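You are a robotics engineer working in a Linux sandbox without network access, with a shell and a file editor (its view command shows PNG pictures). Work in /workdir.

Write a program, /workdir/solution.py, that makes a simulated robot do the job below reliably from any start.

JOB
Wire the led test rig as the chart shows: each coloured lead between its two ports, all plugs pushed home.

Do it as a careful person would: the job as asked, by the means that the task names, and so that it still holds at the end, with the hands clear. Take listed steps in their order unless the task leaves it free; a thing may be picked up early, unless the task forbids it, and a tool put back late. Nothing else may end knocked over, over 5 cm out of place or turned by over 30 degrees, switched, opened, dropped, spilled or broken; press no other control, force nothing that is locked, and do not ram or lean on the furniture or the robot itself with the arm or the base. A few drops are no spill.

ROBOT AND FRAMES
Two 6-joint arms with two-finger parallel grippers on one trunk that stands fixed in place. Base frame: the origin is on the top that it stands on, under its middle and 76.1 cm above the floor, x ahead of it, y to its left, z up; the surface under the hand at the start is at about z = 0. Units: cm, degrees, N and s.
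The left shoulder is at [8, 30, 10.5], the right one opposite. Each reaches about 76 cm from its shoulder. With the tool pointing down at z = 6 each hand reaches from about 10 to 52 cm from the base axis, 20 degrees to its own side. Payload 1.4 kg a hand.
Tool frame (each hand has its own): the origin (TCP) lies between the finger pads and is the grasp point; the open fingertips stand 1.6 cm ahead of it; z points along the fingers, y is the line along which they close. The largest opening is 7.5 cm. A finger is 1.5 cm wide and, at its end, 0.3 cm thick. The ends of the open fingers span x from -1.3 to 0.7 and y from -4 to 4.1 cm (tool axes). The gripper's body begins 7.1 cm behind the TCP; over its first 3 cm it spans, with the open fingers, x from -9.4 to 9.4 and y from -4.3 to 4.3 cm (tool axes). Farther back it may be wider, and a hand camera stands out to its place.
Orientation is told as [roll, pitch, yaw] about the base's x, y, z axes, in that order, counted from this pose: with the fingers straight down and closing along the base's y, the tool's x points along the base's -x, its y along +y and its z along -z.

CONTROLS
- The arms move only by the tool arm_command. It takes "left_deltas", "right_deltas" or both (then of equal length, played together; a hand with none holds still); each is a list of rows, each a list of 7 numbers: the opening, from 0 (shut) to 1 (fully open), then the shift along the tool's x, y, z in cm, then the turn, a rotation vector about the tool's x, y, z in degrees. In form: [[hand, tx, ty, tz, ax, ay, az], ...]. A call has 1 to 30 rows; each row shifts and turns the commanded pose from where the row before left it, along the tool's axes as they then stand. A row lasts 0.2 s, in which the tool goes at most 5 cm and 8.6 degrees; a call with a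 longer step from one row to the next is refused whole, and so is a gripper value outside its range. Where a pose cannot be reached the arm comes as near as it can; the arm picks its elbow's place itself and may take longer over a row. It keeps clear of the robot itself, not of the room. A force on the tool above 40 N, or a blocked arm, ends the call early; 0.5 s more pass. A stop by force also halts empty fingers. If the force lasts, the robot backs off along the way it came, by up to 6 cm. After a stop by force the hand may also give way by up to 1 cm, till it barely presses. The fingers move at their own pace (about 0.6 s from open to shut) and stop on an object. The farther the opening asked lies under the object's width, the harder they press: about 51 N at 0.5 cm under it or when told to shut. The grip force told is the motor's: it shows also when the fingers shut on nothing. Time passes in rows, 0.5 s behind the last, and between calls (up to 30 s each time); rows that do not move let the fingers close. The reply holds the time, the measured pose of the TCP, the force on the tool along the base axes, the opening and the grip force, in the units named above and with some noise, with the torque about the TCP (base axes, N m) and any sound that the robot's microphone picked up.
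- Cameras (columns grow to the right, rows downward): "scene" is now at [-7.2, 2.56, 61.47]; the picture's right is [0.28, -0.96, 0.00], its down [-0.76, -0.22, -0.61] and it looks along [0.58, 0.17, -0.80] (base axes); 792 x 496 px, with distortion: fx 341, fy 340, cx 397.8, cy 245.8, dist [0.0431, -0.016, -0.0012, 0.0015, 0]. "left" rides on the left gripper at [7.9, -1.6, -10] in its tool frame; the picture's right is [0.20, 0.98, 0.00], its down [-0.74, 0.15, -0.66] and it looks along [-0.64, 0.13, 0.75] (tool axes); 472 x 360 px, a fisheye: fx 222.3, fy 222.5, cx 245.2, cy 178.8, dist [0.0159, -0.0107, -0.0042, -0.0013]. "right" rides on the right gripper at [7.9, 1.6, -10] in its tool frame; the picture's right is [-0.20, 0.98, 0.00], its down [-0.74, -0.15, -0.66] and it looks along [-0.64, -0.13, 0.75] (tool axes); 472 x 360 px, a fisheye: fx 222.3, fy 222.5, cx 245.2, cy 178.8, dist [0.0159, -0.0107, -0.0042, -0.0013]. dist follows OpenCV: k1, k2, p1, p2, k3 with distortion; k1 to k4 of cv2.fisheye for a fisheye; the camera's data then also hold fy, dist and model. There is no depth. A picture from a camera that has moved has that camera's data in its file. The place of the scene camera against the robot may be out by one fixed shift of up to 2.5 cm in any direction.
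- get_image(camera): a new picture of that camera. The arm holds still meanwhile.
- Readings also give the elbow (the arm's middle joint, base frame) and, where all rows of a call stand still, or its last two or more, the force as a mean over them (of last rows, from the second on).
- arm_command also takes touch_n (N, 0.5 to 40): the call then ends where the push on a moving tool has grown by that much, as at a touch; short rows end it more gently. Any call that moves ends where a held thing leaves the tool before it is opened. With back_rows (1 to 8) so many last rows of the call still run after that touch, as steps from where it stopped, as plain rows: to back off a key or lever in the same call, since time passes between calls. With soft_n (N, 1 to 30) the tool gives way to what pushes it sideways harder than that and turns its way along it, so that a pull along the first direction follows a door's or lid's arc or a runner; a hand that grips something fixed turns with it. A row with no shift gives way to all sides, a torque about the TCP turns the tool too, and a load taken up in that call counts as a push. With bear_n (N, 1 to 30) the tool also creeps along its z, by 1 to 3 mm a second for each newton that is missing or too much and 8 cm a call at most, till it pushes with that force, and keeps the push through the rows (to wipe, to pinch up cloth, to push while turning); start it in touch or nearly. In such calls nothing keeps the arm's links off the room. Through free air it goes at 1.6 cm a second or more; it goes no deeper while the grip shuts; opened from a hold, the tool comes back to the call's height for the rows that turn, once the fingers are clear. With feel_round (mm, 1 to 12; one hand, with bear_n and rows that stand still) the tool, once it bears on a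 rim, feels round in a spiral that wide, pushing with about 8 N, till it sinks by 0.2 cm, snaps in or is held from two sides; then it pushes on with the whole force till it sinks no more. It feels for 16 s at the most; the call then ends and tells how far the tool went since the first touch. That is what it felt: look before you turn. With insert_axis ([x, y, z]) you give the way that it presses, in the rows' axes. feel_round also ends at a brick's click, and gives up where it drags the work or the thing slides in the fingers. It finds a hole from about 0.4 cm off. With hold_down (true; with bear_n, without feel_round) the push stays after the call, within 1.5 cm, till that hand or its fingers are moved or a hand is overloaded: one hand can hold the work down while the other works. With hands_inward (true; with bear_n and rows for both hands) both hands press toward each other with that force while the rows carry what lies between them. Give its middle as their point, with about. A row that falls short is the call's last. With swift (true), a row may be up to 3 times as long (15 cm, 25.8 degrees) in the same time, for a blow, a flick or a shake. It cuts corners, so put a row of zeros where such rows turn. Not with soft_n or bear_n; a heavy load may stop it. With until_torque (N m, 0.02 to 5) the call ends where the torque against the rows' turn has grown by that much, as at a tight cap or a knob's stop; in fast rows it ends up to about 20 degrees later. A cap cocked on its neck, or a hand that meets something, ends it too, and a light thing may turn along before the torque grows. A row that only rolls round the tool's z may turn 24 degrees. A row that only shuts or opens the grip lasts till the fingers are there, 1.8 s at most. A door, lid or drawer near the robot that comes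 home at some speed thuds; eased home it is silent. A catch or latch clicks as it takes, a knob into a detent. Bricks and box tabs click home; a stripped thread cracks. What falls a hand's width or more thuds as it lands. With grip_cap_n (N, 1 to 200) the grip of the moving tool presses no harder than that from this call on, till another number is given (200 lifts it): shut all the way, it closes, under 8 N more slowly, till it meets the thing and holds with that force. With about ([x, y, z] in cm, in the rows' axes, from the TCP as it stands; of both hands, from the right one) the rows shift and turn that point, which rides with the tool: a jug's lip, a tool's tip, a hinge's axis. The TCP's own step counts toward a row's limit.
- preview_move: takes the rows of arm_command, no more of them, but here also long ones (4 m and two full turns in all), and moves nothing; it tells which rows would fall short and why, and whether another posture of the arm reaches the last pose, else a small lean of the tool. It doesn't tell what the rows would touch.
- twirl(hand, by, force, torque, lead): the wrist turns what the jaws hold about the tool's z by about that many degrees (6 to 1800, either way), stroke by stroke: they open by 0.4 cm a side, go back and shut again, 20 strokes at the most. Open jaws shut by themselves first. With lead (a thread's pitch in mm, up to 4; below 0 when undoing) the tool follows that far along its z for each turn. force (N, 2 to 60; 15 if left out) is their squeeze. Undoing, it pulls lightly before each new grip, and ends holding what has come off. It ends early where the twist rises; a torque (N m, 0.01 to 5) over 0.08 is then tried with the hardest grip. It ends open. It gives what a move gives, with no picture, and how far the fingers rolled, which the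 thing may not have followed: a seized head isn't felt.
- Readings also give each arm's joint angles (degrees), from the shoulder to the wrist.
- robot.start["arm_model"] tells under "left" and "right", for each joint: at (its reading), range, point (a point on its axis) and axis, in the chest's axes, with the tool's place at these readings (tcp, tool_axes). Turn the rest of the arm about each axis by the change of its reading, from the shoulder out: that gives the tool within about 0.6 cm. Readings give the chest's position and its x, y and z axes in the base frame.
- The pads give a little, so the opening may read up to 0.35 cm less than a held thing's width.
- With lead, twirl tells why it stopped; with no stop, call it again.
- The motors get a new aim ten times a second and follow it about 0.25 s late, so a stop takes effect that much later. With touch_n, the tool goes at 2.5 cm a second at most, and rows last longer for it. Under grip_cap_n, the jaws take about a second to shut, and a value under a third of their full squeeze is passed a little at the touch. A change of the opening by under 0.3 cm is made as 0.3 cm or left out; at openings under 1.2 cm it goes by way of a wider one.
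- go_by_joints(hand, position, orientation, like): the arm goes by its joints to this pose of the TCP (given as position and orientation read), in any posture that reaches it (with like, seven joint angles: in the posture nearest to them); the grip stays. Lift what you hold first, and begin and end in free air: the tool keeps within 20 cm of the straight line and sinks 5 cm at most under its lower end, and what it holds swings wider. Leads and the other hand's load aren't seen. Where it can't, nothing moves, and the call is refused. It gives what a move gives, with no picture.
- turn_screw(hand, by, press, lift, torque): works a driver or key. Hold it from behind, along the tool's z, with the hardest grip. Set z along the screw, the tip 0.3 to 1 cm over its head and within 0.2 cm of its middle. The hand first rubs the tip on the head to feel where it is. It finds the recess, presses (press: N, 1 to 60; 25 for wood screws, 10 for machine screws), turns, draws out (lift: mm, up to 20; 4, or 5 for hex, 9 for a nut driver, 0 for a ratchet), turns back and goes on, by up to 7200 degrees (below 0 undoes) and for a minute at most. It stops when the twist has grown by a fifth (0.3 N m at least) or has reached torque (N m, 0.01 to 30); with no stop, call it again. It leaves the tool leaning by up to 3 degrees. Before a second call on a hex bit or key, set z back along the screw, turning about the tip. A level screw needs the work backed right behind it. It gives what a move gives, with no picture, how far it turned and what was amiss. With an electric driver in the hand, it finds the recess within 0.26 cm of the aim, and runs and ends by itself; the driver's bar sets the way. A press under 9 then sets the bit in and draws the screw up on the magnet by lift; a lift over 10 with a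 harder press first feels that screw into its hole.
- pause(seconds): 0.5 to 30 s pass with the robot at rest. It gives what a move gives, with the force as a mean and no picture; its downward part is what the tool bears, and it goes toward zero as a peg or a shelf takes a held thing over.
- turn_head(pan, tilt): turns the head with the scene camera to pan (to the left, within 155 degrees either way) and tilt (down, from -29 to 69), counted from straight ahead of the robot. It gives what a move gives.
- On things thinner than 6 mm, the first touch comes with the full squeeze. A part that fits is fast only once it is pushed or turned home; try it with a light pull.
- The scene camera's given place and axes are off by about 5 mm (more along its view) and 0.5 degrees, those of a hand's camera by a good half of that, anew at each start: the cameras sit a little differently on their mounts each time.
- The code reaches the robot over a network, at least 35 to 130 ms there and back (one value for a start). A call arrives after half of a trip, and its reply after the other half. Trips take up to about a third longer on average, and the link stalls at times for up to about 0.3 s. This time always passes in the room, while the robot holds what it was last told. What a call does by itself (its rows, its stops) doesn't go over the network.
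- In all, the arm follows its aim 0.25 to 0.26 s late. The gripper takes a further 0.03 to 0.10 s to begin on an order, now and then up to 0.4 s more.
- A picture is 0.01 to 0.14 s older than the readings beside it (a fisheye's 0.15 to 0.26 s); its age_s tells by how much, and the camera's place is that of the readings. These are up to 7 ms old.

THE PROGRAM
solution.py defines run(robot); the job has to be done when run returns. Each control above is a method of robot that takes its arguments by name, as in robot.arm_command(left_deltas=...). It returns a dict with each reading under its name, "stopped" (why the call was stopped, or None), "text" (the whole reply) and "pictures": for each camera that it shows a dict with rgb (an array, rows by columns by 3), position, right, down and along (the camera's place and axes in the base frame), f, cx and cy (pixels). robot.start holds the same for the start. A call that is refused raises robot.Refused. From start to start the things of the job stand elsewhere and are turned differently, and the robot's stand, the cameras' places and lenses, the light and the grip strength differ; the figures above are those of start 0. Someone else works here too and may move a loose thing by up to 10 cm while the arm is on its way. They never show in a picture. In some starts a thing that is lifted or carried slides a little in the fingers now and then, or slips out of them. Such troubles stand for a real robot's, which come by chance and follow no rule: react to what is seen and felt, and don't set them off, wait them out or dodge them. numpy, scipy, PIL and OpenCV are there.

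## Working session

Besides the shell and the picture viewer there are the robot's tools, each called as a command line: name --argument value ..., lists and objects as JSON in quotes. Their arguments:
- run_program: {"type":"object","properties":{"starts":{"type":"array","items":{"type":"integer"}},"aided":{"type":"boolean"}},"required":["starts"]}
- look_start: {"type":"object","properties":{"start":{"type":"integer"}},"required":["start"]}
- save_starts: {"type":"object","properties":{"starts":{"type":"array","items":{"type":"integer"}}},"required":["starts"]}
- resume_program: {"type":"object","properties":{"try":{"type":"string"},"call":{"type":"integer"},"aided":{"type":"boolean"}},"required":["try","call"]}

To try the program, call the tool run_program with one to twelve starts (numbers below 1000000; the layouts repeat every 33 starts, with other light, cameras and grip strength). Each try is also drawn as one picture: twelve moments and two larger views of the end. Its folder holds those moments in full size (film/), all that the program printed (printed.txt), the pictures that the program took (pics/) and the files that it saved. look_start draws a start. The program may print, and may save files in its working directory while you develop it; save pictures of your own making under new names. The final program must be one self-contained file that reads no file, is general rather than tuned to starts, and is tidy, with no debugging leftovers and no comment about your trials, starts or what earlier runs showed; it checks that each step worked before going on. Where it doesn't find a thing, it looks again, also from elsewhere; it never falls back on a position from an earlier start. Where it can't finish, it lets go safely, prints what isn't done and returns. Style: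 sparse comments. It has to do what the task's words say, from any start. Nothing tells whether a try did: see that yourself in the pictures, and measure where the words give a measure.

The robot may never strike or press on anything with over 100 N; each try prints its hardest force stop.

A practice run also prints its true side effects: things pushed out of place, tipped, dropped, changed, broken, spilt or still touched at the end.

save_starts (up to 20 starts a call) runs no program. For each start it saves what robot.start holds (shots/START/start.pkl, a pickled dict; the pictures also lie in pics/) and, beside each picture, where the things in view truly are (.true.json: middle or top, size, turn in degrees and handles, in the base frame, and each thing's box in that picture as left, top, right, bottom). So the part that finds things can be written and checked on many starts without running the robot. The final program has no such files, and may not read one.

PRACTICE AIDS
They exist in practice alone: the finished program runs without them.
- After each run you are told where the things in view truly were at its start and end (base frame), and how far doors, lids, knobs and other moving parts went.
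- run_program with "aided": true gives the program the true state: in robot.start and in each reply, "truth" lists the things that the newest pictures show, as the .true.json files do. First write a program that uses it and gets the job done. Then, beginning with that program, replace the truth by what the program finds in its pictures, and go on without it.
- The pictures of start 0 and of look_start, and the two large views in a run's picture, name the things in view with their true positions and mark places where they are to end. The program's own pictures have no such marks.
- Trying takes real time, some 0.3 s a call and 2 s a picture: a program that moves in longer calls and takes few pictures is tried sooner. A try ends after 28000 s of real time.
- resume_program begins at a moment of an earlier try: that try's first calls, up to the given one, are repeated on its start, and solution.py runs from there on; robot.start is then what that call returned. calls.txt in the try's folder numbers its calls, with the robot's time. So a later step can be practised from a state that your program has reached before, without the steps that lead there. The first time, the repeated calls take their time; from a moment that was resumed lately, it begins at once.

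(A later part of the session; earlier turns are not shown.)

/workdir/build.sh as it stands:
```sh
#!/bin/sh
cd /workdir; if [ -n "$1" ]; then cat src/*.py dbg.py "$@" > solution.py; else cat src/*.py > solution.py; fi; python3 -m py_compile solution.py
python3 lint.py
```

```bash
cd /workdir; cat src/55_plan.py src/60_job.py; cat dbg.py e10.py
```

```text
def seated(port):
    return (-FRONT, PORT_Y[port], PORT_Z, 0, 0)


def is_loose(plug):
    return plug[2] < PORT_Z


@functools.lru_cache(None)
def course(ends):
    """Where a lead between these plugs comes to lie, seen from above."""
    plugs = np.array([ends[0], ends[-1]])
    a, d = along_plug(plugs, [-2.3])[:, 0, :2]
    b, c = [a, d] - plug_axis(plugs)[:, :2] * np.sqrt(max(CABLE ** 2 - (a - d) @ (a - d), 1)) / 1.65
    t = np.linspace(0, 1, 30)[:, None]
    return np.vstack([plugs[0, :2], (1 - t) ** 3 * a + 3 * t * (1 - t) * ((1 - t) * b + t * c) + t ** 3 * d, plugs[1, :2]])


def cover(curve, plug):
    """How likely a cable that is laid along the curve is to end up on top of the plug, if that is loose."""
    body = along_plug(np.array([plug]), [-1.2, 0, 1.2])[0, :, :2]
    return np.exp(-cdist(curve, body, "sqeuclidean").min() / 4) * is_loose(plug)


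@functools.lru_cache(None)
def hindrance(top, under):
    """How much the lead that was moved last and another one are in the way of each other's loose plugs."""
    if under == top:
        return cover(course(top)[:12], top[-1])
    crossed = any(map(is_loose, under)) and cdist(course(top), course(under)).min() < 1
    return sum(cover(course(top), plug) for plug in under) + cover(course(under), top[-1]) + 0.2 * crossed


@functools.lru_cache(None)
def outcome(ends, end, port):
    """The ends of a lead once this end is in this port; a loose other end is drawn along."""
    advance = 0.4 * (-FRONT - ends[end][0])
    return (seated(port), *[(max(min(plug[0] + advance, -TIP), plug[0]), *plug[1:]) for i, plug in enumerate(ends) if i != end])


def plan(leads, filled):
    """An order for the loose plugs that buries few of them: each with its colour, its port and the leads after it."""
    beam = [(0, leads, set(filled), [])]
    while True:
        grown = {}
        for cost, before, taken, steps in beam:
            for colour, ends in before.items():
                for end, port in itertools.product(range(len(ends)), set(CHART[colour]) - taken):
                    if is_loose(ends[end]):
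                        after = {**before, colour: outcome(ends, end, port)}
                        total = cost + sum(hindrance(after[colour], other) for other in after.values())
                        total += 0.005 * abs(ends[end][1] - PORT_Y[port])
                        if total < grown.get(tuple(after.values()), [np.inf])[0]:
                            grown[tuple(after.values())] = (total, after, taken | {port}, steps + [(colour, ends[end], port, after)])
        if not grown:
            return beam[0][3]
        beam = sorted(grown.values(), key=lambda state: state[0])[:400]


class Job:
    GRIP = np.array([1.05, 0, -1.08, 0, 0])
    FINE = np.array([0.3, 0.06, 0.1, 2.0, 1.5, 1.5])
    HOME = TIP - FRONT - 0.05
    SNAG = 14

    def __init__(self, robot):
        self.robot, self.face, self.filled = Link(robot), Face(), set()
        self.arms = [Arm(self.robot, side) for side in ("left", "right")]
        self.shifts = dict.fromkeys(CHART, 0)

    def park(self, arm):
        arm.opening = 0
        arm.move(tool_frame([27, arm.sign * 36, 18], 40))
        arm.sync()

    def scene(self):
        return Camera(self.robot.get_image(camera="scene")["pictures"]["scene"])

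    def survey(self):
        for arm in self.arms:
            arm.move(tool_frame([39, arm.sign * 29.5, 16], 8), tool_frame([34, arm.sign * 31, 18], 20), tool_frame([27, arm.sign * 36, 18], 40))
            arm.sync()
        self.robot.turn_head(pan=0, tilt=50)
        camera = self.scene()
        rig = find_rig(camera)[0]
        camera = camera.at(inv(rig) @ camera.T)
        self.eye = self.face.align(camera, camera.T, np.array([1.5, 1.5, 1.5, 0.4, 0.4, 0.4]))[0].T
        self.hands, cameras = [Hand(arm, rig, self.face) for arm in self.arms], []
        spread = np.array([1.5, 1.2, 1.2, 3.5, 3, 3])
        for hand in self.hands:
            views = []
            for y in (8, 25):
                hand.go(frame([-8, hand.arm.sign * y, 12.5], turn([0, -20, 0])))
                guess = hand.snap()
                camera, _, marks = self.face.align(search_ports(guess, spread), guess.T, spread, reaches=(0.6, 0.4, 0.3))
                views.append((camera, hand.arm.q))
            hand.seat([camera for camera, _ in views])
            for camera, q in views:
                hand.correct(camera, q)
                cameras.append(camera)
            self.park(hand.arm)
        self.face.learn(cameras)

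    def leads(self):
        """The ends of every lead, as far as they are in their ports or show on the table."""
        camera, leads = self.scene().at(self.eye), {}
        for colour, ports in CHART.items():
            ends = [seated(port) for port in ports if port in self.filled]
            if len(ends) < 2:
                found = [f for f in find_plugs(camera, colour) if not any(hand.hides(camera.T[:3, 3], f[0][:3]) for hand in self.hands)]
                note("loose", colour, *[np.r_[p[[0, 1, 3]], c] for p, c in found[:3]], cam=camera)
                ends += [tuple(plug) for plug, _ in found]
            if ends:
                leads[colour] = tuple(ends[:2])
        return leads

    def over(self, plug, height, back=0, skew=0):
        """The hand's pose with its fingertips this high over the table, back from the plug's middle and turned against it."""
        heading = turn([0, 0, plug[3]])
        return frame(np.r_[plug[:2], BODY + height] - back * heading[:, 0], turn([0, 0, skew]) @ heading) @ inv(plug_frame(self.GRIP))

    def at_port(self, port, grip, depth, z=0):
        return frame(PORTS[port] + [depth - TIP, 0, z]) @ inv(plug_frame(grip))

    def miss(self, hand, port, grip):
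        return apply(hand.pose @ plug_frame(grip), [TIP, 0, 0]) - PORTS[port]

    def grasp_for(self, plug, goal):
        """The hand that takes the plug, how far back and how skew; at the cable only where the body can't be had."""
        ways = sorted(itertools.product((0, 0.6, 2.2, 3.2), (0, 20, -20, 45, -45)), key=lambda way: way[0] + abs(way[1]) / 25)
        for goals in ([goal], []):
            for back, skew in ways:
                low = self.over(plug, 0, back, skew)
                if (back > 1 or abs(skew) < 30) and clearance(low @ inv(Hand.LEVEL), self.filled) > 0.3:
                    ease = [hand.reaches(low, frame([0, 0, 10]) @ low, *goals) for hand in self.hands]
                    if max(ease) > 3:
                        return self.hands[int(np.argmax(ease))], back, skew
        return None

    def pick(self, hand, colour, plug, back, skew):
        """Takes the plug and tells how it lies in the hand. The fingers come down shut, so that no cable gets between them."""
        arm, plug = hand.arm, np.array(plug)
        hand.go(self.over(plug, 11, back, skew), self.over(plug, 6, back, skew))
        for height, doubt in ((2.2, [0.6, 0.6, 0.1, 6, 1]), (1.5, [0.3, 0.3, 0.1, 3, 1])):
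            camera = hand.look(self.filled)
            plug, clear = fit_plug(camera, likeness(camera, colour), plug, np.array(doubt))
            note("pick", colour, height, plug, clear, hand.marks, back, skew, cam=camera, plug=plug)
            if clear < 0.12:
                return None
            low = self.over(plug, height, back, skew)
            x, y = apply(low, [0.7, 0, 0])[:2]
            beside = min([y - PORT_Y[port] for port in self.filled] + [np.inf], key=abs)
            if height > 2 and abs(beside) < 2.1 and x > -11:
                aside = np.sign(beside) * 2.1 - beside
                hand.go(frame([0, aside, 3.8]) @ low, frame([0, aside, -0.3]) @ low, low, pace=2)
            else:
                hand.go(low, pace=2)
        arm.settle(hand.reading(low), np.zeros(3), np.array([0.3, 0.12, 0.3, 3, 3, 2]), 2)
        arm.grip(OPENING)
        hand.go(self.over(plug, -0.2, back, skew), pace=0.7)
        note("down", colour, plug_of(inv(hand.pose) @ plug_frame(plug)), arm.force, arm.stopped)
        arm.grip(0)
        camera = hand.look(self.filled)
        grip = plug_of(inv(hand.pose) @ plug_frame(plug)) * [1, 0, 1, 0, 0]
        note("shut", colour, grip, arm.width, arm.stopped, cam=camera, mount=hand.mount)
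        return grip if (0.15 < arm.width < 1.3 if back > 1 else self.holds(hand)) else None

    def holds(self, hand):
        return 1.0 < hand.arm.width < 1.3

    def carry(self, hand, *poses):
        """Stops where the lead catches on something."""
        hand.go(*poses, pace=2.5, touch_n=self.SNAG)
        note("carry", hand.arm.stopped, hand.arm.width, hand.arm.force)
        return not hand.arm.stopped

    def lifted(self, hand):
        here = hand.pose
        return here @ frame([-1, 0, 0.3]), here @ frame([-2, 0, 1.5]), frame([0, 0, 6.5]) @ here @ frame([-2, 0, 0])

    def leave(self, hand):
        if hand.arm.opening < OPENING:
            hand.arm.grip(OPENING)
        here = hand.pose
        hand.go(here @ frame([-0.5, 0, 2.5]), frame([0, 0, 13.5 - here[2, 3]]) @ here @ frame([-1.5, 0, 0]), pace=2)
        self.park(hand.arm)

    def put(self, hand, spot, grip):
        low = plug_frame(np.array(spot)) @ inv(plug_frame(grip))
        self.carry(hand, frame([0, 0, max(hand.pose[2, 3] - low[2, 3], 2)]) @ low, low)

    def find_hole(self, hand, colour, port, grip):
        """Sets the pin on the ring above the hole and presses on, so that it slides down till it drops in."""
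        arm, tip = hand.arm, apply(hand.LEVEL @ plug_frame(grip), [TIP, 0, 0])

        def say(tag, **more):
            P = hand.pose @ plug_frame(grip)
            note(tag, colour, port, self.miss(hand, port, grip), plug_of(P)[3:], "true", true_plug(colour, apply(hand.rig, P[:3, 3])), "F", arm.force, hand.marks, **more)
        self.say = say

        for above, sway in ((0.35, 0), (0.35, 0.25), (0.6, 0.45), (0.1, 0.45)):
            start = self.at_port(port, grip, -0.8, above)
            hand.look(self.filled | {port})
            hand.go(start, pace=1)
            for _ in range(3):
                say("aim", cam=hand.look(self.filled | {port}), mount=hand.mount, grip=grip)
                if np.all(np.abs(self.miss(hand, port, grip) - [-0.8, 0, above]) < [0.4, 0.1, 0.15]):
                    break
                arm.settle(hand.reading(self.at_port(port, grip, -0.8, above)), tip, self.FINE, 2)
            aims = np.array(arm.aims([hand.reading(self.at_port(port, grip, self.HOME, above))], 0.06 if sway else 0.2))
            if sway:
                swing = np.where(np.arange(len(aims) - 3) % 6 < 3, 1.0, -1.0)
                aims[:-3, 4] += swing * (arm.FRICTION[4] + 0.3 + np.degrees(sway / 17)) - (aims[-1, 4] - arm.line([hand.reading(self.at_port(port, grip, self.HOME, above))], 9)[-1, 4])
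            arm.play([*aims, aims[-1]])
            say("swept")
            depth, y, z = self.miss(hand, port, grip)
            if not self.holds(hand):
                return False
            if depth > 0.4 and abs(y) < 0.5 and abs(z) < 0.6:
                return True
            hand.go(frame([-1.5, 0, 0]) @ hand.pose, self.at_port(port, grip, -1.8), pace=1)
        return False

    def push(self, hand, port, grip):
        """Pushes ever harder along the port's axis, till the plug is heard to snap home."""
        arm, tip = hand.arm, apply(hand.LEVEL @ plug_frame(grip), [TIP, 0, 0])
        snaps, start = self.robot.sounds.count("snap"), self.miss(hand, port, grip)
        path = arm.aims([hand.reading(self.at_port(port, grip, self.HOME))], 3)[-1]
        strain = arm.strain(tip, hand.rig[:3, 0])
        for force in (6, 12, 17, 22, 27, 32):
            arm.play([path + force * strain] * 2)
            self.say("push%d" % force)
            note("lead", gap(arm.pose, arm.forward(arm.aim)[0]), arm.stopped, self.robot.sounds.count("snap") > snaps)
            if self.robot.sounds.count("snap") > snaps or np.abs(self.miss(hand, port, grip) - start)[1:].max() > 1:
                break
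        arm.play(list(np.linspace(arm.aim, arm.q, 4)[1:]))
        self.say("eased")
        return self.robot.sounds.count("snap") > snaps

    def lane(self, colour, plug, leads, steps=()):
        """A place near the plug where it can wait, clear of the cables that lie there before its turn comes."""
        curves = [course(ends) for other, ends in leads.items() if other != colour]
        curves += [course((end,))[:8] for end in leads[colour] if end != plug]
        for other, moved, _, after in steps:
            if (other, moved[1]) == (colour, plug[1]):
                break
            curves.append(course(after[other])[:12 if other == colour else None])
        return min([(-7, y, BODY, 0, 0) for y in np.clip(plug[1] + np.arange(-9, 9.1, 0.5), -38, 38)],
                   key=lambda spot: sum(cover(curve, spot) for curve in curves) + 0.02 * abs(spot[1] - plug[1])
                   + sum(0.4 * ((PORT_Y[port] - spot[1]) * (PORT_Y[port] - plug[1]) < 0) for port in self.filled))

    def shift(self, colour, plug, spot):
        note("shift", colour, np.array(plug), np.array(spot))
        self.shifts[colour] += 1
        grasp = self.grasp_for(plug, self.over(spot, 0))
        if grasp:
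            hand = grasp[0]
            grip = self.pick(hand, colour, plug, *grasp[1:])
            if grip is not None and self.carry(hand, *self.lifted(hand)[:2]):
                self.put(hand, spot, grip)
            self.leave(hand)

    def wire(self, colour, plug, port, leads, steps):
        note("wire", colour, np.array(plug), port)
        goal = self.at_port(port, self.GRIP, self.HOME)
        grasp = self.grasp_for(plug, goal)
        if grasp is None:
            note("no grasp")
            return
        hand, back, skew = grasp
        if back > 1 or hand.reaches(goal) < 3:
            toward = np.clip(PORT_Y[port] - plug[1], -8, 8) * (hand.reaches(goal) < 3)
            return self.shift(colour, plug, self.lane(colour, (plug[0], plug[1] + toward, *plug[2:]), leads, steps))
        grip = self.pick(hand, colour, plug, back, skew)
        if grip is not None:
            lifted = self.lifted(hand)
            if not self.carry(hand, *lifted, self.at_port(port, grip, -2, 3.5), self.at_port(port, grip, -2, 0.3)):
                if self.holds(hand):
                    hand.go(frame([0, 0, lifted[-1][2, 3] - hand.pose[2, 3]]) @ hand.pose, *lifted[::-1], pace=2)
            elif self.find_hole(hand, colour, port, grip) and self.push(hand, port, grip):
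                self.filled.add(port)
            elif self.holds(hand):
                hand.go(frame([-2.5, 0, 0]) @ hand.pose, pace=1)
                self.put(hand, self.lane(colour, (-7, PORT_Y[port], BODY, 0, 0), leads), grip)
        self.leave(hand)

    def step(self):
        leads = self.leads()
        steps = plan(leads, self.filled)
        if not steps:
            return False
        colour, plug, port, after = steps[0]
        curve = course(after[colour])
        threats = [(cover(curve[:12 if other == colour else None], end), other, end)
                   for other, ends in leads.items() for end in ends if end != plug and self.shifts[other] < 3]
        threat, other, end = max(threats, default=(0, None, None))
        if threat > 0.4:
            self.shift(other, end, self.lane(other, end, leads, steps))
        else:
            self.wire(colour, plug, port, leads, steps)
        return True
import pickle, time
np.set_printoptions(precision=2, suppress=True, linewidth=200)
class Spy:
    def __init__(s, robot): s.r=robot; s.start=robot.start; s.Refused=robot.Refused; s.log=[]; s.n=0; s.last=dict(robot.start); s.tag=''
    def __getattr__(s, name):
        f=getattr(s.r,name)
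        def g(**kw):
            r=f(**kw); s.n+=1; s.last.update(r)
            if 'pictures' in r: pass
            s.log.append(dict(n=s.n,name=name,kw=kw,tag=s.tag,r={k:v for k,v in r.items() if k!='text' or r.get('stopped')}))
            return r
        return g
    def save(s): pickle.dump((s.start,s.log),open('log.pkl','wb'))
SPY=[None]
def fmt(v): return np.array2string(np.asarray(v),precision=2,suppress_small=True,max_line_width=300) if isinstance(v,(np.ndarray,np.floating,float)) else str(v)
def note(*a,**k):
    s=SPY[0]; open('notes.txt','a').write(f"{s.n} t{s.last['t']:.0f} "+' '.join(map(fmt,a))+'\n')
    if 'cam' in k: k['cam']=k['cam'].T
    s.log[-1].setdefault('notes',[]).append(a); s.log[-1].setdefault('more',{}).update(k)
def true_plug(colour,near):
    P=[t for t in SPY[0].last.get('truth',[]) if t['name']==colour+' test plug']
    if not P: return None
    t=min(P,key=lambda t:np.linalg.norm(np.array(t['centre'])-near)); return np.r_[t['centre'],t['yaw']+90,t.get('tilt',0)]
def run(robot):
    robot=Spy(robot); SPY[0]=robot
    try:
        job=Job(robot); job.survey()
        for n in range(24):
            if len(job.filled)==14 or not job.step(): break
            note('filled',len(job.filled),job.robot.sounds.count('pop'))
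        job.scene(); print(n,sorted(set(range(14))-job.filled),'pops',job.robot.sounds.count('pop'))
    finally: robot.save()
```

```bash
cd /workdir; ./build.sh e10.py; ls runs | tail -5
```

```text
unused: ['run', 'time']
014_start13
014_start18
014_start21
014_start30
014_start7
```

run_program --starts '[0,7]' --aided true

```text
start 0: the program ran to its end; ended at 1253 s after 806 calls; force stops 0; side effects: none; picture: runs/015_start0/film.png
truly, at the start (base frame, cm): black test lead middle [26.9, 41.1, 0.3]; black test plug middle [37.4, 39.5, 0.6], turned -111.0 degrees; black test plug middle [35.8, 35.2, 0.6], turned -111.0 degrees; red test lead middle [22.6, 32.8, 0.3]; red test plug middle [32.8, 29.9, 0.6], turned -119.0 degrees; red test plug middle [30.5, 25.9, 0.6], turned -119.0 degrees; orange test lead middle [25.4, 22.3, 0.3]; orange test plug middle [35.8, 20.0, 0.6], turned -116.0 degrees; orange test plug middle [33.8, 15.8, 0.6], turned -116.0 degrees; blue test lead middle [27.4, 13.3, 0.3]; blue test plug middle [37.5, 10.1, 0.6], turned -120.0 degrees; blue test plug middle [35.2, 6.1, 0.6], turned -120.0 degrees; yellow test lead middle [23.3, 3.3, 0.3]; yellow test plug middle [33.5, 0.6, 0.6], turned -117.0 degrees; yellow test plug middle [31.4, -3.5, 0.6], turned -117.0 degrees; green test lead middle [30.1, -7.0, 0.3]
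truly, at the end (base frame, cm): black test lead middle [32.2, 35.6, 1.1]; black test plug middle [43.4, 36.4, 4.0], turned -90.0 degrees; black test plug middle [40.8, 30.9, 0.7], turned -99.0 degrees; red test lead middle [33.1, 34.9, 1.9]; red test plug middle [43.4, 29.6, 4.0], turned -90.0 degrees; red test plug middle [37.8, 44.9, 0.7], turned -50.0 degrees; orange test lead middle [33.3, 22.2, 2.2]; orange test plug middle [43.4, 25.4, 4.0], turned -90.0 degrees; orange test plug middle [43.4, 18.8, 4.0], turned -90.0 degrees; blue test lead middle [35.5, 0.8, 2.2]; blue test plug middle [43.1, -8.6, 4.0], turned -91.0 degrees; blue test plug middle [43.3, 6.2, 4.0], turned -90.0 degrees; yellow test lead middle [31.8, 1.0, 0.6]; yellow test plug middle [39.0, 10.5, 1.0], turned -76.0 degrees; yellow test plug middle [42.1, -5.3, 0.6], turned -109.0 degrees; green test lead middle [36.0, -9.9, 2.4]
23 [0, 5, 6, 9, 10] pops 0

start 7: the program ran to its end; ended at 1599 s after 988 calls; force stops 1, the hardest at 40 N; side effects: none; picture: runs/015_start7/film.png
truly, at the start (base frame, cm): black test lead middle [29.6, 23.1, 0.3]; black test plug middle [39.9, 25.8, 0.6], turned -87.0 degrees; black test plug middle [40.1, 21.2, 0.6], turned -87.0 degrees; red test lead middle [24.4, 6.8, 0.3]; red test plug middle [31.2, 14.7, 0.6], turned -59.0 degrees; red test plug middle [34.1, 11.1, 0.6], turned -54.0 degrees; orange test lead middle [22.5, 3.1, 0.4]; orange test plug middle [32.8, 5.2, 0.7], turned -90.0 degrees; orange test plug middle [33.0, 0.5, 0.6], turned -93.0 degrees; blue test lead middle [27.8, -7.1, 0.3]; blue test plug middle [38.0, -5.7, 0.6], turned -87.0 degrees; blue test plug middle [38.3, -10.3, 0.6], turned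 -87.0 degrees; yellow test lead middle [16.5, -10.2, 0.3]; yellow test plug middle [26.4, -6.5, 0.7], turned -83.0 degrees; yellow test plug middle [27.0, -11.1, 0.6], turned -83.0 degrees; green test lead middle [19.2, -22.9, 0.3]
truly, at the end (base frame, cm): black test lead middle [29.6, 23.1, 0.3]; black test plug middle [39.9, 25.8, 0.6], turned -87.0 degrees; black test plug middle [40.1, 21.2, 0.6], turned -87.0 degrees; red test lead middle [24.4, 6.8, 0.3]; red test plug middle [31.2, 14.7, 0.6], turned -59.0 degrees; red test plug middle [34.1, 11.1, 0.6], turned -54.0 degrees; orange test lead middle [22.5, 3.1, 0.4]; orange test plug middle [32.8, 5.2, 0.7], turned -90.0 degrees; orange test plug middle [33.0, 0.5, 0.6], turned -93.0 degrees; blue test lead middle [27.8, -6.9, 0.3]; blue test plug middle [38.0, -5.7, 0.7], turned -87.0 degrees; blue test plug middle [38.3, -10.2, 0.6], turned -90.0 degrees; yellow test lead middle [17.6, -14.9, 0.3]; yellow test plug middle [26.7, -6.6, 0.7], turned -68.0 degrees; yellow test plug middle [27.2, -23.7, 0.7], turned -122.0 degrees; green test lead middle [35.1, -25.7, 2.6]
23 [0, 1, 2, 3, 4, 5, 6, 7, 8, 9, 10] pops 0
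```

```bash
cd /workdir; grep -E " (wire|shift|filled|no grasp|swept|eased|shut|carry [^N])" runs/015_start0/notes.txt | cut -c1-150 | sed 's/ true .*//' | head -120
```

```text
19 t25 shift black [ -9.21  26.81   0.64 -22.09   0.  ] [-7.   24.81  0.64  0.    0.  ]
29 t37 shut black [ 0.81 -0.   -1.34  0.   -0.  ] 1.15 None
35 t50 filled 0 0
36 t50 wire purple [ -5.04 -29.13   0.64  14.12   0.  ] 13
45 t60 shut purple [ 0.73  0.   -1.37 -0.   -0.  ] 1.15 None
56 t78 swept purple 13 [ 0.31 -0.02 -0.2 ] [ 0.18 -2.13]
65 t92 swept purple 13 [ 0.37 -0.01 -0.15] [ 0.58 -2.05]
73 t105 swept purple 13 [ 0.41 -0.01 -0.13] [ 0.61 -2.13]
77 t111 eased purple 13 [ 1.42  0.01 -0.13] [-0.17 -0.04]
81 t117 filled 1 0
82 t117 wire red [-12.11  21.64   0.64 -26.74   0.  ] 2
91 t127 shut red [ 0.83 -0.   -1.27 -0.   -0.  ] 1.15 None
101 t146 swept red 2 [ 0.42  0.05 -0.29] [-0.23 -1.89]
105 t152 eased red 2 [ 1.51 -0.01 -0.24] [ 0.03 -0.12]
109 t157 filled 2 0
110 t157 wire black [-7.1  30.83  0.64 -5.07  0.  ] 1
119 t168 shut black [ 0.6  -0.   -1.33 -0.   -0.  ] 1.15 None
127 t184 swept black 1 [ 0.33 -0.1  -0.18] [ 0.2  -1.91]
136 t198 swept black 1 [ 0.41  0.04 -0.14] [ 0.5  -1.49]
140 t204 eased black 1 [ 1.44  0.04 -0.07] [-0.01  0.11]
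144 t210 filled 3 0
145 t210 wire purple [ -5.73 -24.4    0.64  20.53   0.  ] 11
156 t222 shut purple [-0.02  0.   -1.37  0.   -0.  ] 1.15 None
169 t242 swept purple 11 [-0.13 -0.64 -1.15] [ 0.49 -4.53]
183 t261 swept purple 11 [-0.12 -0.4  -1.3 ] [ 0.84 -4.61]
197 t279 swept purple 11 [ 0.28 -0.11 -0.22] [ 0.86 -3.37]
211 t298 swept purple 11 [-0.17 -0.72 -1.63] [ 0.48 -4.96]
218 t311 filled 3 0
219 t311 wire purple [ -5.85 -20.6    0.64  34.28   0.  ] 11
228 t322 shut purple [ 1.05 -0.   -1.2   0.   -0.  ] 1.15 None
233 t336 swept purple 11 [ 0.47 -0.01 -0.05] [ 0.6  -1.64]
237 t342 eased purple 11 [ 1.42  0.09 -0.03] [0.02 0.06]
241 t348 filled 4 0
242 t348 wire red [-12.14  14.98   0.64 -47.73   0.  ] 0
251 t359 shut red [ 0.92 -0.   -1.23 -0.   -0.  ] 1.15 None
259 t380 swept red 0 [ 0.22 -0.03 -0.17] [ 0.59 -2.14]
268 t394 swept red 0 [ 0.32  0.01 -0.16] [ 0.61 -1.91]
277 t409 swept red 0 [ 0.31 -0.1  -0.14] [ 0.66 -2.17]
283 t421 swept red 0 [-0.04  0.01 -0.36] [ 0.87 -2.6 ]
290 t432 filled 4 0
291 t432 wire orange [ -8.74  11.62   0.64 -20.89   0.  ] 3
300 t443 shut orange [ 0.84 -0.   -1.25  0.   -0.  ] 1.15 None
308 t459 swept orange 3 [ 0.24  0.09 -0.13] [-0.31 -1.95]
314 t471 swept orange 3 [ 0.45  0.11 -0.07] [-0.12 -1.45]
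318 t476 eased orange 3 [1.42 0.15 0.  ] [0.27 0.14]
322 t482 filled 5 0
323 t482 wire orange [-10.41   7.01   0.64 -44.44   0.  ] 4
332 t493 shut orange [ 0.79 -0.   -1.2   0.   -0.  ] 1.15 None
339 t509 swept orange 4 [0.5  0.05 0.01] [-0.37 -1.23]
343 t514 eased orange 4 [1.43 0.06 0.02] [0.19 0.26]
347 t520 filled 6 0
348 t520 wire green [ -4.52 -11.77   0.64   0.73   0.  ] 12
359 t534 shut green [ 0.96  0.   -1.29  0.   -0.  ] 1.15 None
371 t558 swept green 12 [ 0.72 -0.14 -0.09] [-0.02 -1.59]
375 t564 eased green 12 [ 1.72 -0.18 -0.08] [-0.46  0.51]
379 t570 filled 7 0
380 t570 wire blue [ -9.53  -2.22   0.64 -28.38   0.  ] 7
389 t581 shut blue [ 0.72 -0.   -1.24  0.   -0.  ] 1.15 None
394 t595 swept blue 7 [ 0.49  0.09 -0.06] [-0.71 -1.41]
398 t599 eased blue 7 [1.61 0.1  0.01] [0.32 0.4 ]
402 t606 filled 8 0
403 t606 wire yellow [-17.3  -14.84   0.64 -47.81   0.  ] 9
414 t620 shut yellow [ 0.73  0.   -1.05  0.   -0.  ] 1.15 None
419 t637 swept yellow 9 [0.32 0.08 0.19] [-1.01 -1.47]
431 t654 swept yellow 9 [ 0.06 -0.34 -0.04] [-1.29 -2.25]
442 t671 swept yellow 9 [ 0.15 -0.66  0.27] [-1.76 -1.96]
451 t685 swept yellow 9 [0.36 0.11 0.06] [-0.74 -1.31]
458 t699 filled 8 0
459 t699 wire green [ -5.88 -18.57   0.64  46.52   0.  ] 8
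469 t712 shut green [ 0.76  0.   -1.37 -0.   -0.  ] 1.15 None
477 t732 swept green 8 [ 0.86 -0.17 -0.03] [ 0.4  -1.27]
482 t738 eased green 8 [ 2.16 -0.16  0.01] [-1.    1.71]
486 t745 filled 9 0
487 t745 wire blue [-3.75  2.6   0.64  5.83  0.  ] 10
496 t756 shut blue [ 0.81  0.   -1.16  0.   -0.  ] 1.15 None
507 t780 swept blue 10 [ 0.33  0.08 -0.12] [-0.9  -1.29]
516 t795 swept blue 10 [ 0.36  0.13 -0.16] [-0.93 -1.75]
530 t814 swept blue 10 [ 0.09 -0.17 -0.17] [-1.29 -2.03]
538 t828 swept blue 10 [ 0.13 -0.32 -0.64] [-1.48 -2.38]
545 t842 filled 9 0
546 t842 wire blue [ -6.49 -17.7    0.64 -41.43   0.  ] 10
555 t856 shut blue [ 0.89  0.   -0.93 -0.   -0.  ] 1.17 None
566 t877 swept blue 10 [0.9  0.04 0.16] [-0.25 -0.89]
573 t885 eased blue 10 [1.42 0.04 0.33] [-0.43  0.34]
579 t900 filled 9 0
580 t900 wire blue [ -7.3  -17.42   0.64 -48.12   0.  ] 10
589 t913 shut blue [ 1.06  0.   -0.99  0.   -0.  ] 1.17 None
597 t931 swept blue 10 [ 1.34 -0.02  0.2 ] [-0.2   0.08]
604 t940 eased blue 10 [1.83 0.16 0.46] [0.59 1.  ]
610 t954 filled 9 0
611 t954 wire blue [ -7.86 -18.92   0.64 -43.84   0.  ] 10
620 t967 shut blue [ 0.85 -0.   -1.05 -0.   -0.  ] 1.17 None
633 t989 swept blue 10 [ 1.06  0.09 -0.05] [-0.17 -0.89]
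640 t1000 eased blue 10 [1.97 0.21 0.  ] [0.26 1.26]
642 t1004 carry stopped in row 3 (left hand): the force on the tool changed by as much as was asked; the commanded pose now lies on the row's line, as
646 t1012 filled 9 0
647 t1012 wire yellow [-6.17 -5.93  0.64 20.76  0.  ] 6
657 t1025 shut yellow [ 0.52  0.   -1.1   0.   -0.  ] 1.15 None
665 t1042 swept yellow 6 [ 0.21 -0.59  0.31] [ 0.58 -1.84]
676 t1058 swept yellow 6 [ 0.17 -0.41  0.14] [ 0.87 -2.58]
685 t1073 swept yellow 6 [ 0.19 -0.46  0.11] [ 0.87 -3.24]
694 t1087 swept yellow 6 [ 0.19 -0.38 -0.41] [ 0.98 -2.91]
701 t1101 filled 9 0
702 t1101 wire blue [-11.81  -7.48   0.64  21.54   0.  ] 10
712 t1114 shut blue [ 0.79  0.   -1.16 -0.   -0.  ] 0.2 None
716 t1121 filled 9 0
717 t1121 wire red [-6.5  32.41  0.64 33.33  0.  ] 0
728 t1134 shut red [ 0.93  0.   -1.15  0.   -0.  ] 1.17 None
739 t1154 swept red 0 [ 0.73 -0.01 -0.03] [ 0.32 -1.65]
746 t1165 eased red 0 [ 1.08 -0.08  0.16] [-0.01 -0.51]
752 t1177 filled 9 0
753 t1177 wire blue [-11.85  -7.44   0.64  28.     0.  ] 10
761 t1190 filled 9 0
762 t1190 wire blue [-11.86  -7.44   0.64  27.96   0.  ] 10
771 t1202 shut blue [ 0.86 -0.   -1.19  0.   -0.  ] 0.23 None
775 t1210 filled 9 0
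776 t1210 wire blue [-12.07  -7.72   0.64  30.19   0.  ] 10
785 t1221 shut blue [ 0.94 -0.   -1.08  0.   -0.  ] 0. None
789 t1229 filled 9 0
790 t1229 shift yellow [ -4.17  -0.36   0.64 -11.19   0.  ] [-7.    2.14  0.64  0.    0.  ]
```

View /workdir/runs/015_start0/film.png

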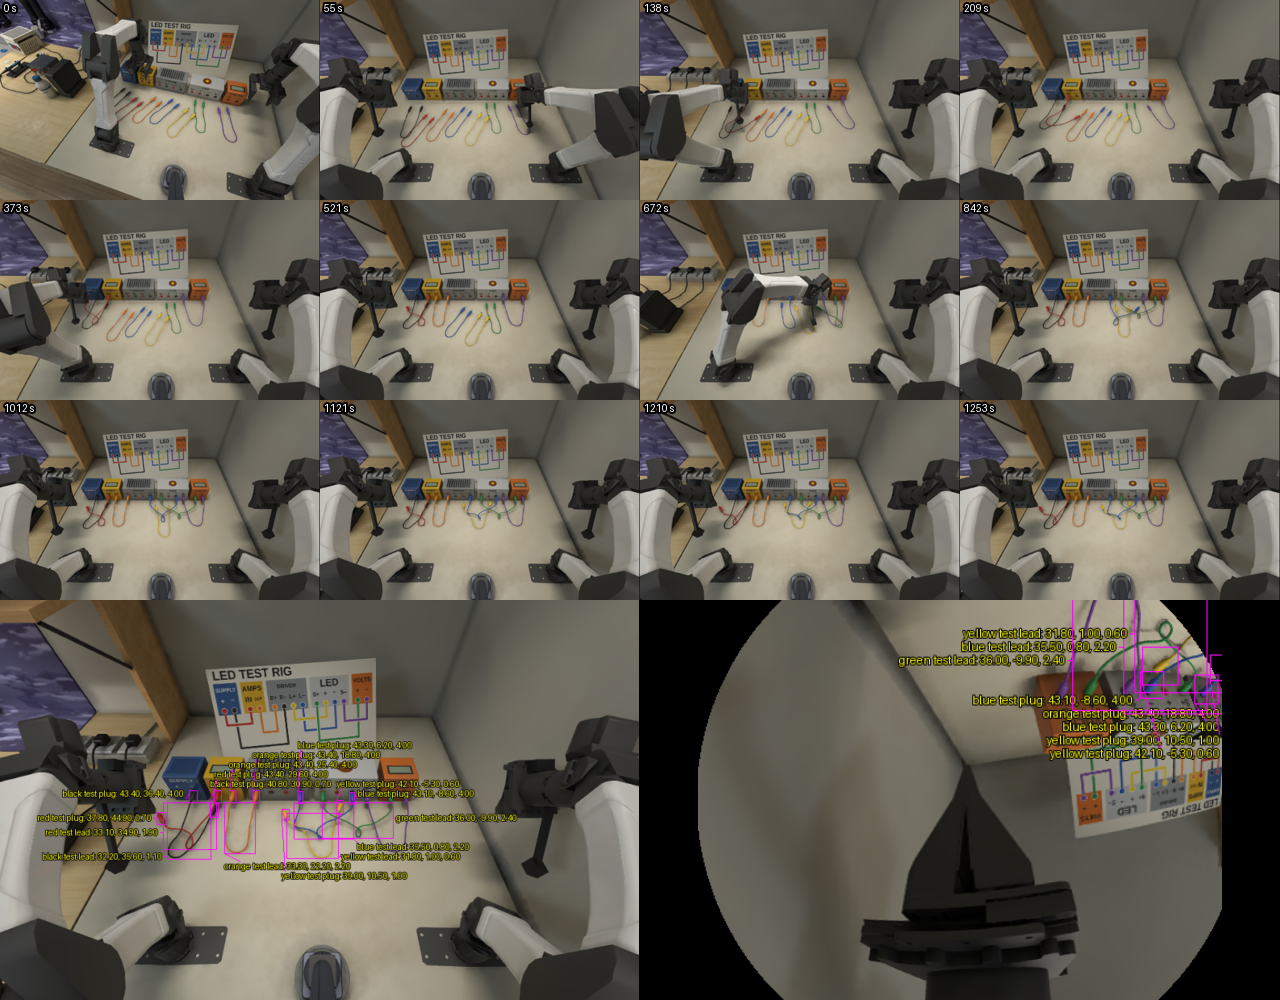

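```bash
cd /workdir; grep -E " (swept|aim) " runs/015_start0/notes.txt | grep -vE "purple|green" | awk '{$2="";print}' | sed 's/  */ /g' | cut -c1-150 | awk '/aim/{last=$0;next}{print last; print}' | head -70
```

```text
99 aim red 2 [-0.77 -0.02 0.19] [-0.57 0.37] true [41.1 29.6 4.3 -2. 92. ] F [ 1.9 -0.9 -1.7] 19
101 swept red 2 [ 0.42 0.05 -0.29] [-0.23 -1.89] true [42.3 29.6 4. -1. 90. ] F [-6.4 -0.1 -0.5] 19
126 aim black 1 [-0.79 -0.01 0.38] [0.07 0.87] true [41.2 36.4 4.5 0. 90. ] F [ 0.9 -0.1 0.5] 13
127 swept black 1 [ 0.33 -0.1 -0.18] [ 0.2 -1.91] true [42.3 36.4 4.1 0. 88. ] F [-7.5 0. 1.6] 13
134 aim black 1 [-0.85 0.07 0.29] [0.15 0.29] true [41.1 36.5 4.4 0. 90. ] F [-0.4 -0.7 -0.8] 13
136 swept black 1 [ 0.41 0.04 -0.14] [ 0.5 -1.49] true [42.4 36.4 4.1 0. 88. ] F [-8.4 0.5 1.6] 13
258 aim red 0 [-0.75 -0.01 0.29] [0.06 0.55] true [41.4 40.6 4.4 0. 90. ] F [0.5 0.4 0.2] 10
259 swept red 0 [ 0.22 -0.03 -0.17] [ 0.59 -2.14] true [42.3 40.6 4.1 -1. 87. ] F [-7.6 -0.8 2.2] 10
266 aim red 0 [-0.69 -0.01 0.31] [-0.28 0.3 ] true [41.5 40.6 4.5 -1. 89. ] F [-1.9 0.2 -0.1] 10
268 swept red 0 [ 0.32 0.01 -0.16] [ 0.61 -1.91] true [42.4 40.6 4.1 0. 87. ] F [-9.3 -2.6 1.8] 10
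275 aim red 0 [-0.98 -0.09 0.56] [-0.3 -0.25] true [41.2 40.5 4.7 -1. 89. ] F [-0.8 0.7 -0.7] 10
277 swept red 0 [ 0.31 -0.1 -0.14] [ 0.66 -2.17] true [42.4 40.6 4.1 0. 87. ] F [-9.2 -2. 1.8] 10
281 aim red 0 [-0.83 0.06 -0.01] [-0.12 0.01] true [41.3 40.7 4.2 -1. 89. ] F [-4. 0. 0.2] 9
283 swept red 0 [-0.04 0.01 -0.36] [ 0.87 -2.6 ] true [42. 40.6 3.9 0. 87. ] F [-12.5 -1.4 4.9] 9
307 aim orange 3 [-0.68 -0.02 0.27] [-0.02 0.55] true [41.3 25.4 4.3 0. 91. ] F [ 0.6 -0.1 0.1] 18
308 swept orange 3 [ 0.24 0.09 -0.13] [-0.31 -1.95] true [42.3 25.4 4.1 -1. 88. ] F [-7.7 0.1 2.2] 18
312 aim orange 3 [-0.71 -0.08 0.35] [0.12 0.35] true [41.3 25.3 4.4 0. 90. ] F [-4.5 0.8 -1.8] 18
314 swept orange 3 [ 0.45 0.11 -0.07] [-0.12 -1.45] true [42.4 25.4 4. -1. 88. ] F [-9.9 1.5 3.5] 18
338 aim orange 4 [-0.99 -0.08 0.27] [-0.02 0.05] true [41. 18.8 4.3 0. 89. ] F [-0.3 0.1 0.1] 20
339 swept orange 4 [0.5 0.05 0.01] [-0.37 -1.23] true [42.4 18.8 4.1 -1. 88. ] F [-8.6 1.5 1. ] 20
393 aim blue 7 [-0.8 -0.05 0.36] [0.19 0.39] true [41. 6.2 4.4 0. 91. ] F [-3.5 2.1 -1.4] 22
394 swept blue 7 [ 0.49 0.09 -0.06] [-0.71 -1.41] true [42.3 6.3 4. -1. 89. ] F [-5.1 3.3 -0.7] 22
418 aim yellow 9 [-0.84 0.02 0.37] [0.13 0.49] true [41.3 -4.4 4.2 0. 90. ] F [-4.6 4.4 -1. ] 18
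419 swept yellow 9 [0.32 0.08 0.19] [-1.01 -1.47] true [42.3 -4.3 4.1 -2. 88. ] F [-6.5 5.1 0.2] 18
429 aim yellow 9 [-1.02 0. 0.26] [0.2 0.42] true [41.1 -4.4 4.1 0. 90. ] F [ 0. -0.4 -1.6] 18
431 swept yellow 9 [ 0.06 -0.34 -0.04] [-1.29 -2.25] true [42. -4.8 4. -2. 88. ] F [-7. 4.6 0.1] 18
440 aim yellow 9 [-0.88 0.06 0.62] [0.41 0.38] true [41.2 -4.4 4.4 0. 90. ] F [-1.7 -0.2 -0.8] 17
442 swept yellow 9 [ 0.15 -0.66 0.27] [-1.76 -1.96] true [42. -5.3 4.2 -3. 88. ] F [-6.5 5.3 0.6] 17
449 aim yellow 9 [-0.78 -0.05 0.13] [0.08 0.94] true [41.4 -4.4 3.9 0. 91. ] F [-0.4 1.6 -0.7] 18
451 swept yellow 9 [0.36 0.11 0.06] [-0.74 -1.31] true [42.3 -4.3 4.1 -1. 89. ] F [-6. 5.8 -0.4] 18
506 aim blue 10 [-0.88 -0.01 0.48] [-0.15 0.64] true [41.2 -8.6 4.5 -1. 91. ] F [-0.8 2. 1.4] 15
507 swept blue 10 [ 0.33 0.08 -0.12] [-0.9 -1.29] true [42.3 -8.6 4.1 -1. 89. ] F [-6.7 7.5 -0.2] 15
514 aim blue 10 [-0.92 0.09 0.32] [0.27 0.49] true [41.1 -8.5 4.4 0. 90. ] F [-1.3 2. 0.7] 15
516 swept blue 10 [ 0.36 0.13 -0.16] [-0.93 -1.75] true [42.3 -8.5 4.1 -1. 88. ] F [-6.6 7.4 0. ] 15
526 aim blue 10 [-0.71 0.05 0.27] [0.18 1.02] true [41.4 -8.5 4.3 0. 91. ] F [ 0.9 -2.8 0.1] 14
530 swept blue 10 [ 0.09 -0.17 -0.17] [-1.29 -2.03] true [42. -8.9 4.2 -1. 88. ] F [-7.6 7. -1. ] 14
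536 aim blue 10 [-0.96 0.04 0.02] [0.23 0.59] true [41.1 -8.5 4.1 0. 90. ] F [-1.5 2.2 -1.2] 14
538 swept blue 10 [ 0.13 -0.32 -0.64] [-1.48 -2.38] true [42. -9. 3.6 -1. 88. ] F [-6.4 4.3 0. ] 14
565 aim blue 10 [-0.82 -0.04 0.3 ] [-0.03 0.78] true [40.5 -8.6 4.2 -1. 82. ] F [-0.4 0.2 0.2] 14
566 swept blue 10 [0.9 0.04 0.16] [-0.25 -0.89] true [42.1 -8.6 4.3 -1. 81. ] F [-7.2 6.5 -0.2] 14
596 aim blue 10 [-0.99 -0.09 0.28] [-0.15 0.52] true [39.9 -8.6 4.3 -1. 78. ] F [-1. 0.4 0.5] 14
597 swept blue 10 [ 1.34 -0.02 0.2 ] [-0.2 0.08] true [42.1 -8.6 4.3 -1. 78. ] F [-3.9 6.3 -1.4] 14
630 aim blue 10 [-0.64 -0.23 0.42] [0.06 0.75] true [40.7 -8.8 4.5 -1. 87. ] F [ 0.3 -1.7 -0.2] 14
633 swept blue 10 [ 1.06 0.09 -0.05] [-0.17 -0.89] true [42.2 -8.6 4.2 -2. 85. ] F [-4.5 5.8 -1.8] 14
664 aim yellow 6 [-0.49 0.01 0.38] [ 0.45 -0.51] true [41.5 10.4 4.3 1. 89. ] F [-3.7 -3.9 -2.6] 16
665 swept yellow 6 [ 0.21 -0.59 0.31] [ 0.58 -1.84] true [42. 9.8 4.4 1. 87. ] F [-8.9 -6.3 -0.4] 16
674 aim yellow 6 [-0.91 0.02 0.31] [ 0.3 -1.43] true [41. 10.4 4.3 0. 88. ] F [-1.1 -2.1 0.1] 16
676 swept yellow 6 [ 0.17 -0.41 0.14] [ 0.87 -2.58] true [42. 10. 4.2 1. 86. ] F [-8. -4.3 -0.2] 16
683 aim yellow 6 [-0.94 0.04 0.57] [ 0.69 -1.68] true [41. 10.4 4.6 1. 88. ] F [-0.8 -1.2 -0.7] 16
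685 swept yellow 6 [ 0.19 -0.46 0.11] [ 0.87 -3.24] true [42. 9.9 4.2 1. 86. ] F [-8.3 -6.3 -1.2] 16
692 aim yellow 6 [-0.7 0.05 0.15] [ 0.41 -1.15] true [41.3 10.4 4.1 1. 88. ] F [-0.2 1.1 0.9] 16
694 swept yellow 6 [ 0.19 -0.38 -0.41] [ 0.98 -2.91] true [42. 10. 3.7 1. 86. ] F [-8.4 -7. -1.2] 16
738 aim red 0 [-0.76 -0.08 0.25] [-0.39 1.01] true [40.7 40.5 4.4 1. 79. ] F [ 0.1 -0.5 -0.3] 7
739 swept red 0 [ 0.73 -0.01 -0.03] [ 0.32 -1.65] true [42.2 40.7 4.4 3. 77. ] F [-7.9 -0.3 1.7] 7
```

```bash
cd /workdir; grep -E " (wire|shift|no grasp|swept|eased|shut|carry [^N])" runs/015_start7/notes.txt | sed 's/ true .*//;s/  */ /g' | cut -c1-110 | head -70
```

```text
19 t26 wire green [-15.88 -20.74 0.64 -10.05 0. ] 8
28 t37 shut green [ 0.88 0. -1.3 -0. -0. ] 1.15 None
36 t58 swept green 8 [ 0.32 0. -0.15] [ 0.7 -1.73]
44 t72 swept green 8 [ 0.2 -0.02 -0.13] [ 0.85 -2.21]
50 t85 swept green 8 [ 0.22 0.08 -0.09] [ 0.81 -2.35]
59 t100 swept green 8 [-0.11 -0.09 -1.01] [ 0.82 -2.99]
67 t113 wire purple [ -5.21 -20.13 0.64 -8.52 0. ] 13
77 t124 shut purple [ 0.84 0. -1.18 -0. -0. ] 1.15 None
85 t143 swept purple 13 [ 0.12 -0.03 -0.29] [ 0.03 -2.19]
94 t157 swept purple 13 [ 0.3 0.08 -0.18] [-0.06 -2.17]
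100 t170 swept purple 13 [ 0.38 0.04 -0.03] [ 0.21 -2.35]
111 t186 swept purple 13 [ 0.11 -0.21 -1.08] [-0.63 -3. ]
119 t198 wire purple [ -6.96 -27.7 0.64 34.85 0. ] 11
128 t209 shut purple [ 0.96 0. -1.25 -0. -0. ] 1.15 None
139 t229 swept purple 11 [ 0.68 -0.09 -0.17] [ 0.12 -1.27]
143 t235 eased purple 11 [ 1.86 -0.05 -0.13] [0.44 0.52]
148 t241 wire purple [ -6.68 -30.53 0.64 -64.04 0. ] 13
158 t255 shut purple [ 0.94 -0. -1.16 -0. -0. ] 1.15 None
168 t273 swept purple 13 [ 0.67 -0.09 -0.04] [-0.5 -1.4]
175 t284 eased purple 13 [ 1.27 -0.05 0.14] [0.42 0.15]
182 t297 wire purple [ -6.92 -34.49 0.64 -50.01 0. ] 13
191 t310 shut purple [ 0.89 -0. -1.07 0. -0. ] 1.15 None
200 t326 swept purple 13 [ 0.45 -0.01 0.07] [-0.35 -1.63]
207 t337 eased purple 13 [1.07 0.04 0.12] [ 0.02 -0.4 ]
214 t349 wire purple [ -5.75 -27.78 0.64 -33.16 0. ] 13
223 t361 shut purple [ 1.08 -0. -0.91 -0. -0. ] 1.15 None
232 t378 swept purple 13 [ 0.52 -0.05 -0.61] [-0.14 -1.96]
244 t395 swept purple 13 [ 0.53 -0.09 -0.53] [-0.44 -2.07]
251 t406 eased purple 13 [ 0.49 -0.11 -0.35] [-0.26 -1.71]
258 t416 wire purple [ -6.32 -32.28 0.64 -42.7 0. ] 13
267 t428 shut purple [ 0.83 -0. -1.12 -0. -0. ] 1.15 None
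276 t445 swept purple 13 [ 0.45 -0.07 -0.48] [-0.16 -1.92]
283 t455 eased purple 13 [ 0.42 -0.1 -0.38] [-0.52 -1.92]
290 t468 wire purple [ -6.61 -36.22 0.64 -47.85 0. ] 13
299 t480 shut purple [ 0.8 -0. -1.09 -0. -0. ] 1.15 None
309 t498 swept purple 13 [ 0.11 -0.06 -0.03] [-0.21 -2.38]
319 t513 swept purple 13 [ 0.01 -0.11 -0.85] [-0.32 -3.16]
332 t530 swept purple 13 [ 0.26 0.06 -0.01] [ 0.03 -2.24]
341 t545 swept purple 13 [ 0.03 -0.22 -1.21] [-0.64 -3.47]
349 t558 wire purple [ -5.72 -29.15 0.64 -27.65 0. ] 13
358 t569 shut purple [ 0.9 0. -1.22 -0. -0. ] 1.15 None
367 t586 swept purple 13 [ 0.07 -0.11 -0.93] [-0.53 -3.02]
376 t601 swept purple 13 [ 0.11 -0.07 -0.97] [-0.49 -3.29]
386 t616 swept purple 13 [0.38 0.02 0.03] [-0.4 -2.2]
397 t632 swept purple 13 [ 0.07 -0.08 -1.17] [-0.63 -3.38]
405 t644 wire purple [ -6.94 -33.79 0.64 -43.02 0. ] 13
414 t657 shut purple [ 0.78 -0. -1.11 0. -0. ] 1.15 None
422 t674 swept purple 13 [ 0.41 0.01 -0.05] [-0.02 -1.7 ]
429 t685 eased purple 13 [1.26 0.01 0.06] [0.13 0.25]
436 t698 wire purple [ -5.87 -27.87 0.64 -28.95 0. ] 13
445 t709 shut purple [ 0.88 0. -1.05 -0. -0. ] 1.15 None
454 t727 swept purple 13 [ 0.33 -0.23 -0.69] [-0.63 -2.36]
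463 t741 swept purple 13 [ 0.44 -0.01 0.07] [-0.12 -1.65]
470 t752 eased purple 13 [ 0.94 -0.01 0.11] [ 0.01 -0.5 ]
477 t764 wire purple [ -6.09 -32.03 0.64 -34.24 0. ] 13
486 t776 shut purple [ 0.85 -0. -1.05 -0. -0. ] 1.15 None
494 t791 swept purple 13 [ 0.34 -0.15 -0.53] [-0.36 -2.08]
506 t808 swept purple 13 [0.41 0.12 0.01] [-0.11 -1.92]
513 t818 eased purple 13 [1.44 0.17 0.14] [0.63 0.26]
520 t833 wire purple [ -6.58 -36.29 0.64 -46.59 0. ] 13
530 t847 shut purple [ 0.9 -0. -1.12 0. -0. ] 1.15 None
538 t864 swept purple 13 [ 0.17 -0. -0.08] [-0.23 -2.4 ]
549 t880 swept purple 13 [ 0.17 -0.2 -0.62] [-0.59 -2.73]
559 t895 swept purple 13 [0.36 0.05 0.03] [-0.03 -2.01]
566 t908 swept purple 13 [ 0.14 -0.28 -0.9 ] [-0.66 -2.86]
574 t921 wire purple [ -6.25 -29. 0.64 -28.52 0. ] 13
584 t934 shut purple [ 0.83 0. -1.11 0. -0. ] 1.17 None
592 t951 swept purple 13 [ 0.29 -0.07 -0.02] [-0.25 -2.15]
604 t968 swept purple 13 [ 0.19 -0.01 -0.06] [-0.22 -2.36]
612 t981 swept purple 13 [0.4 0.06 0. ] [-0.01 -2.33]
```

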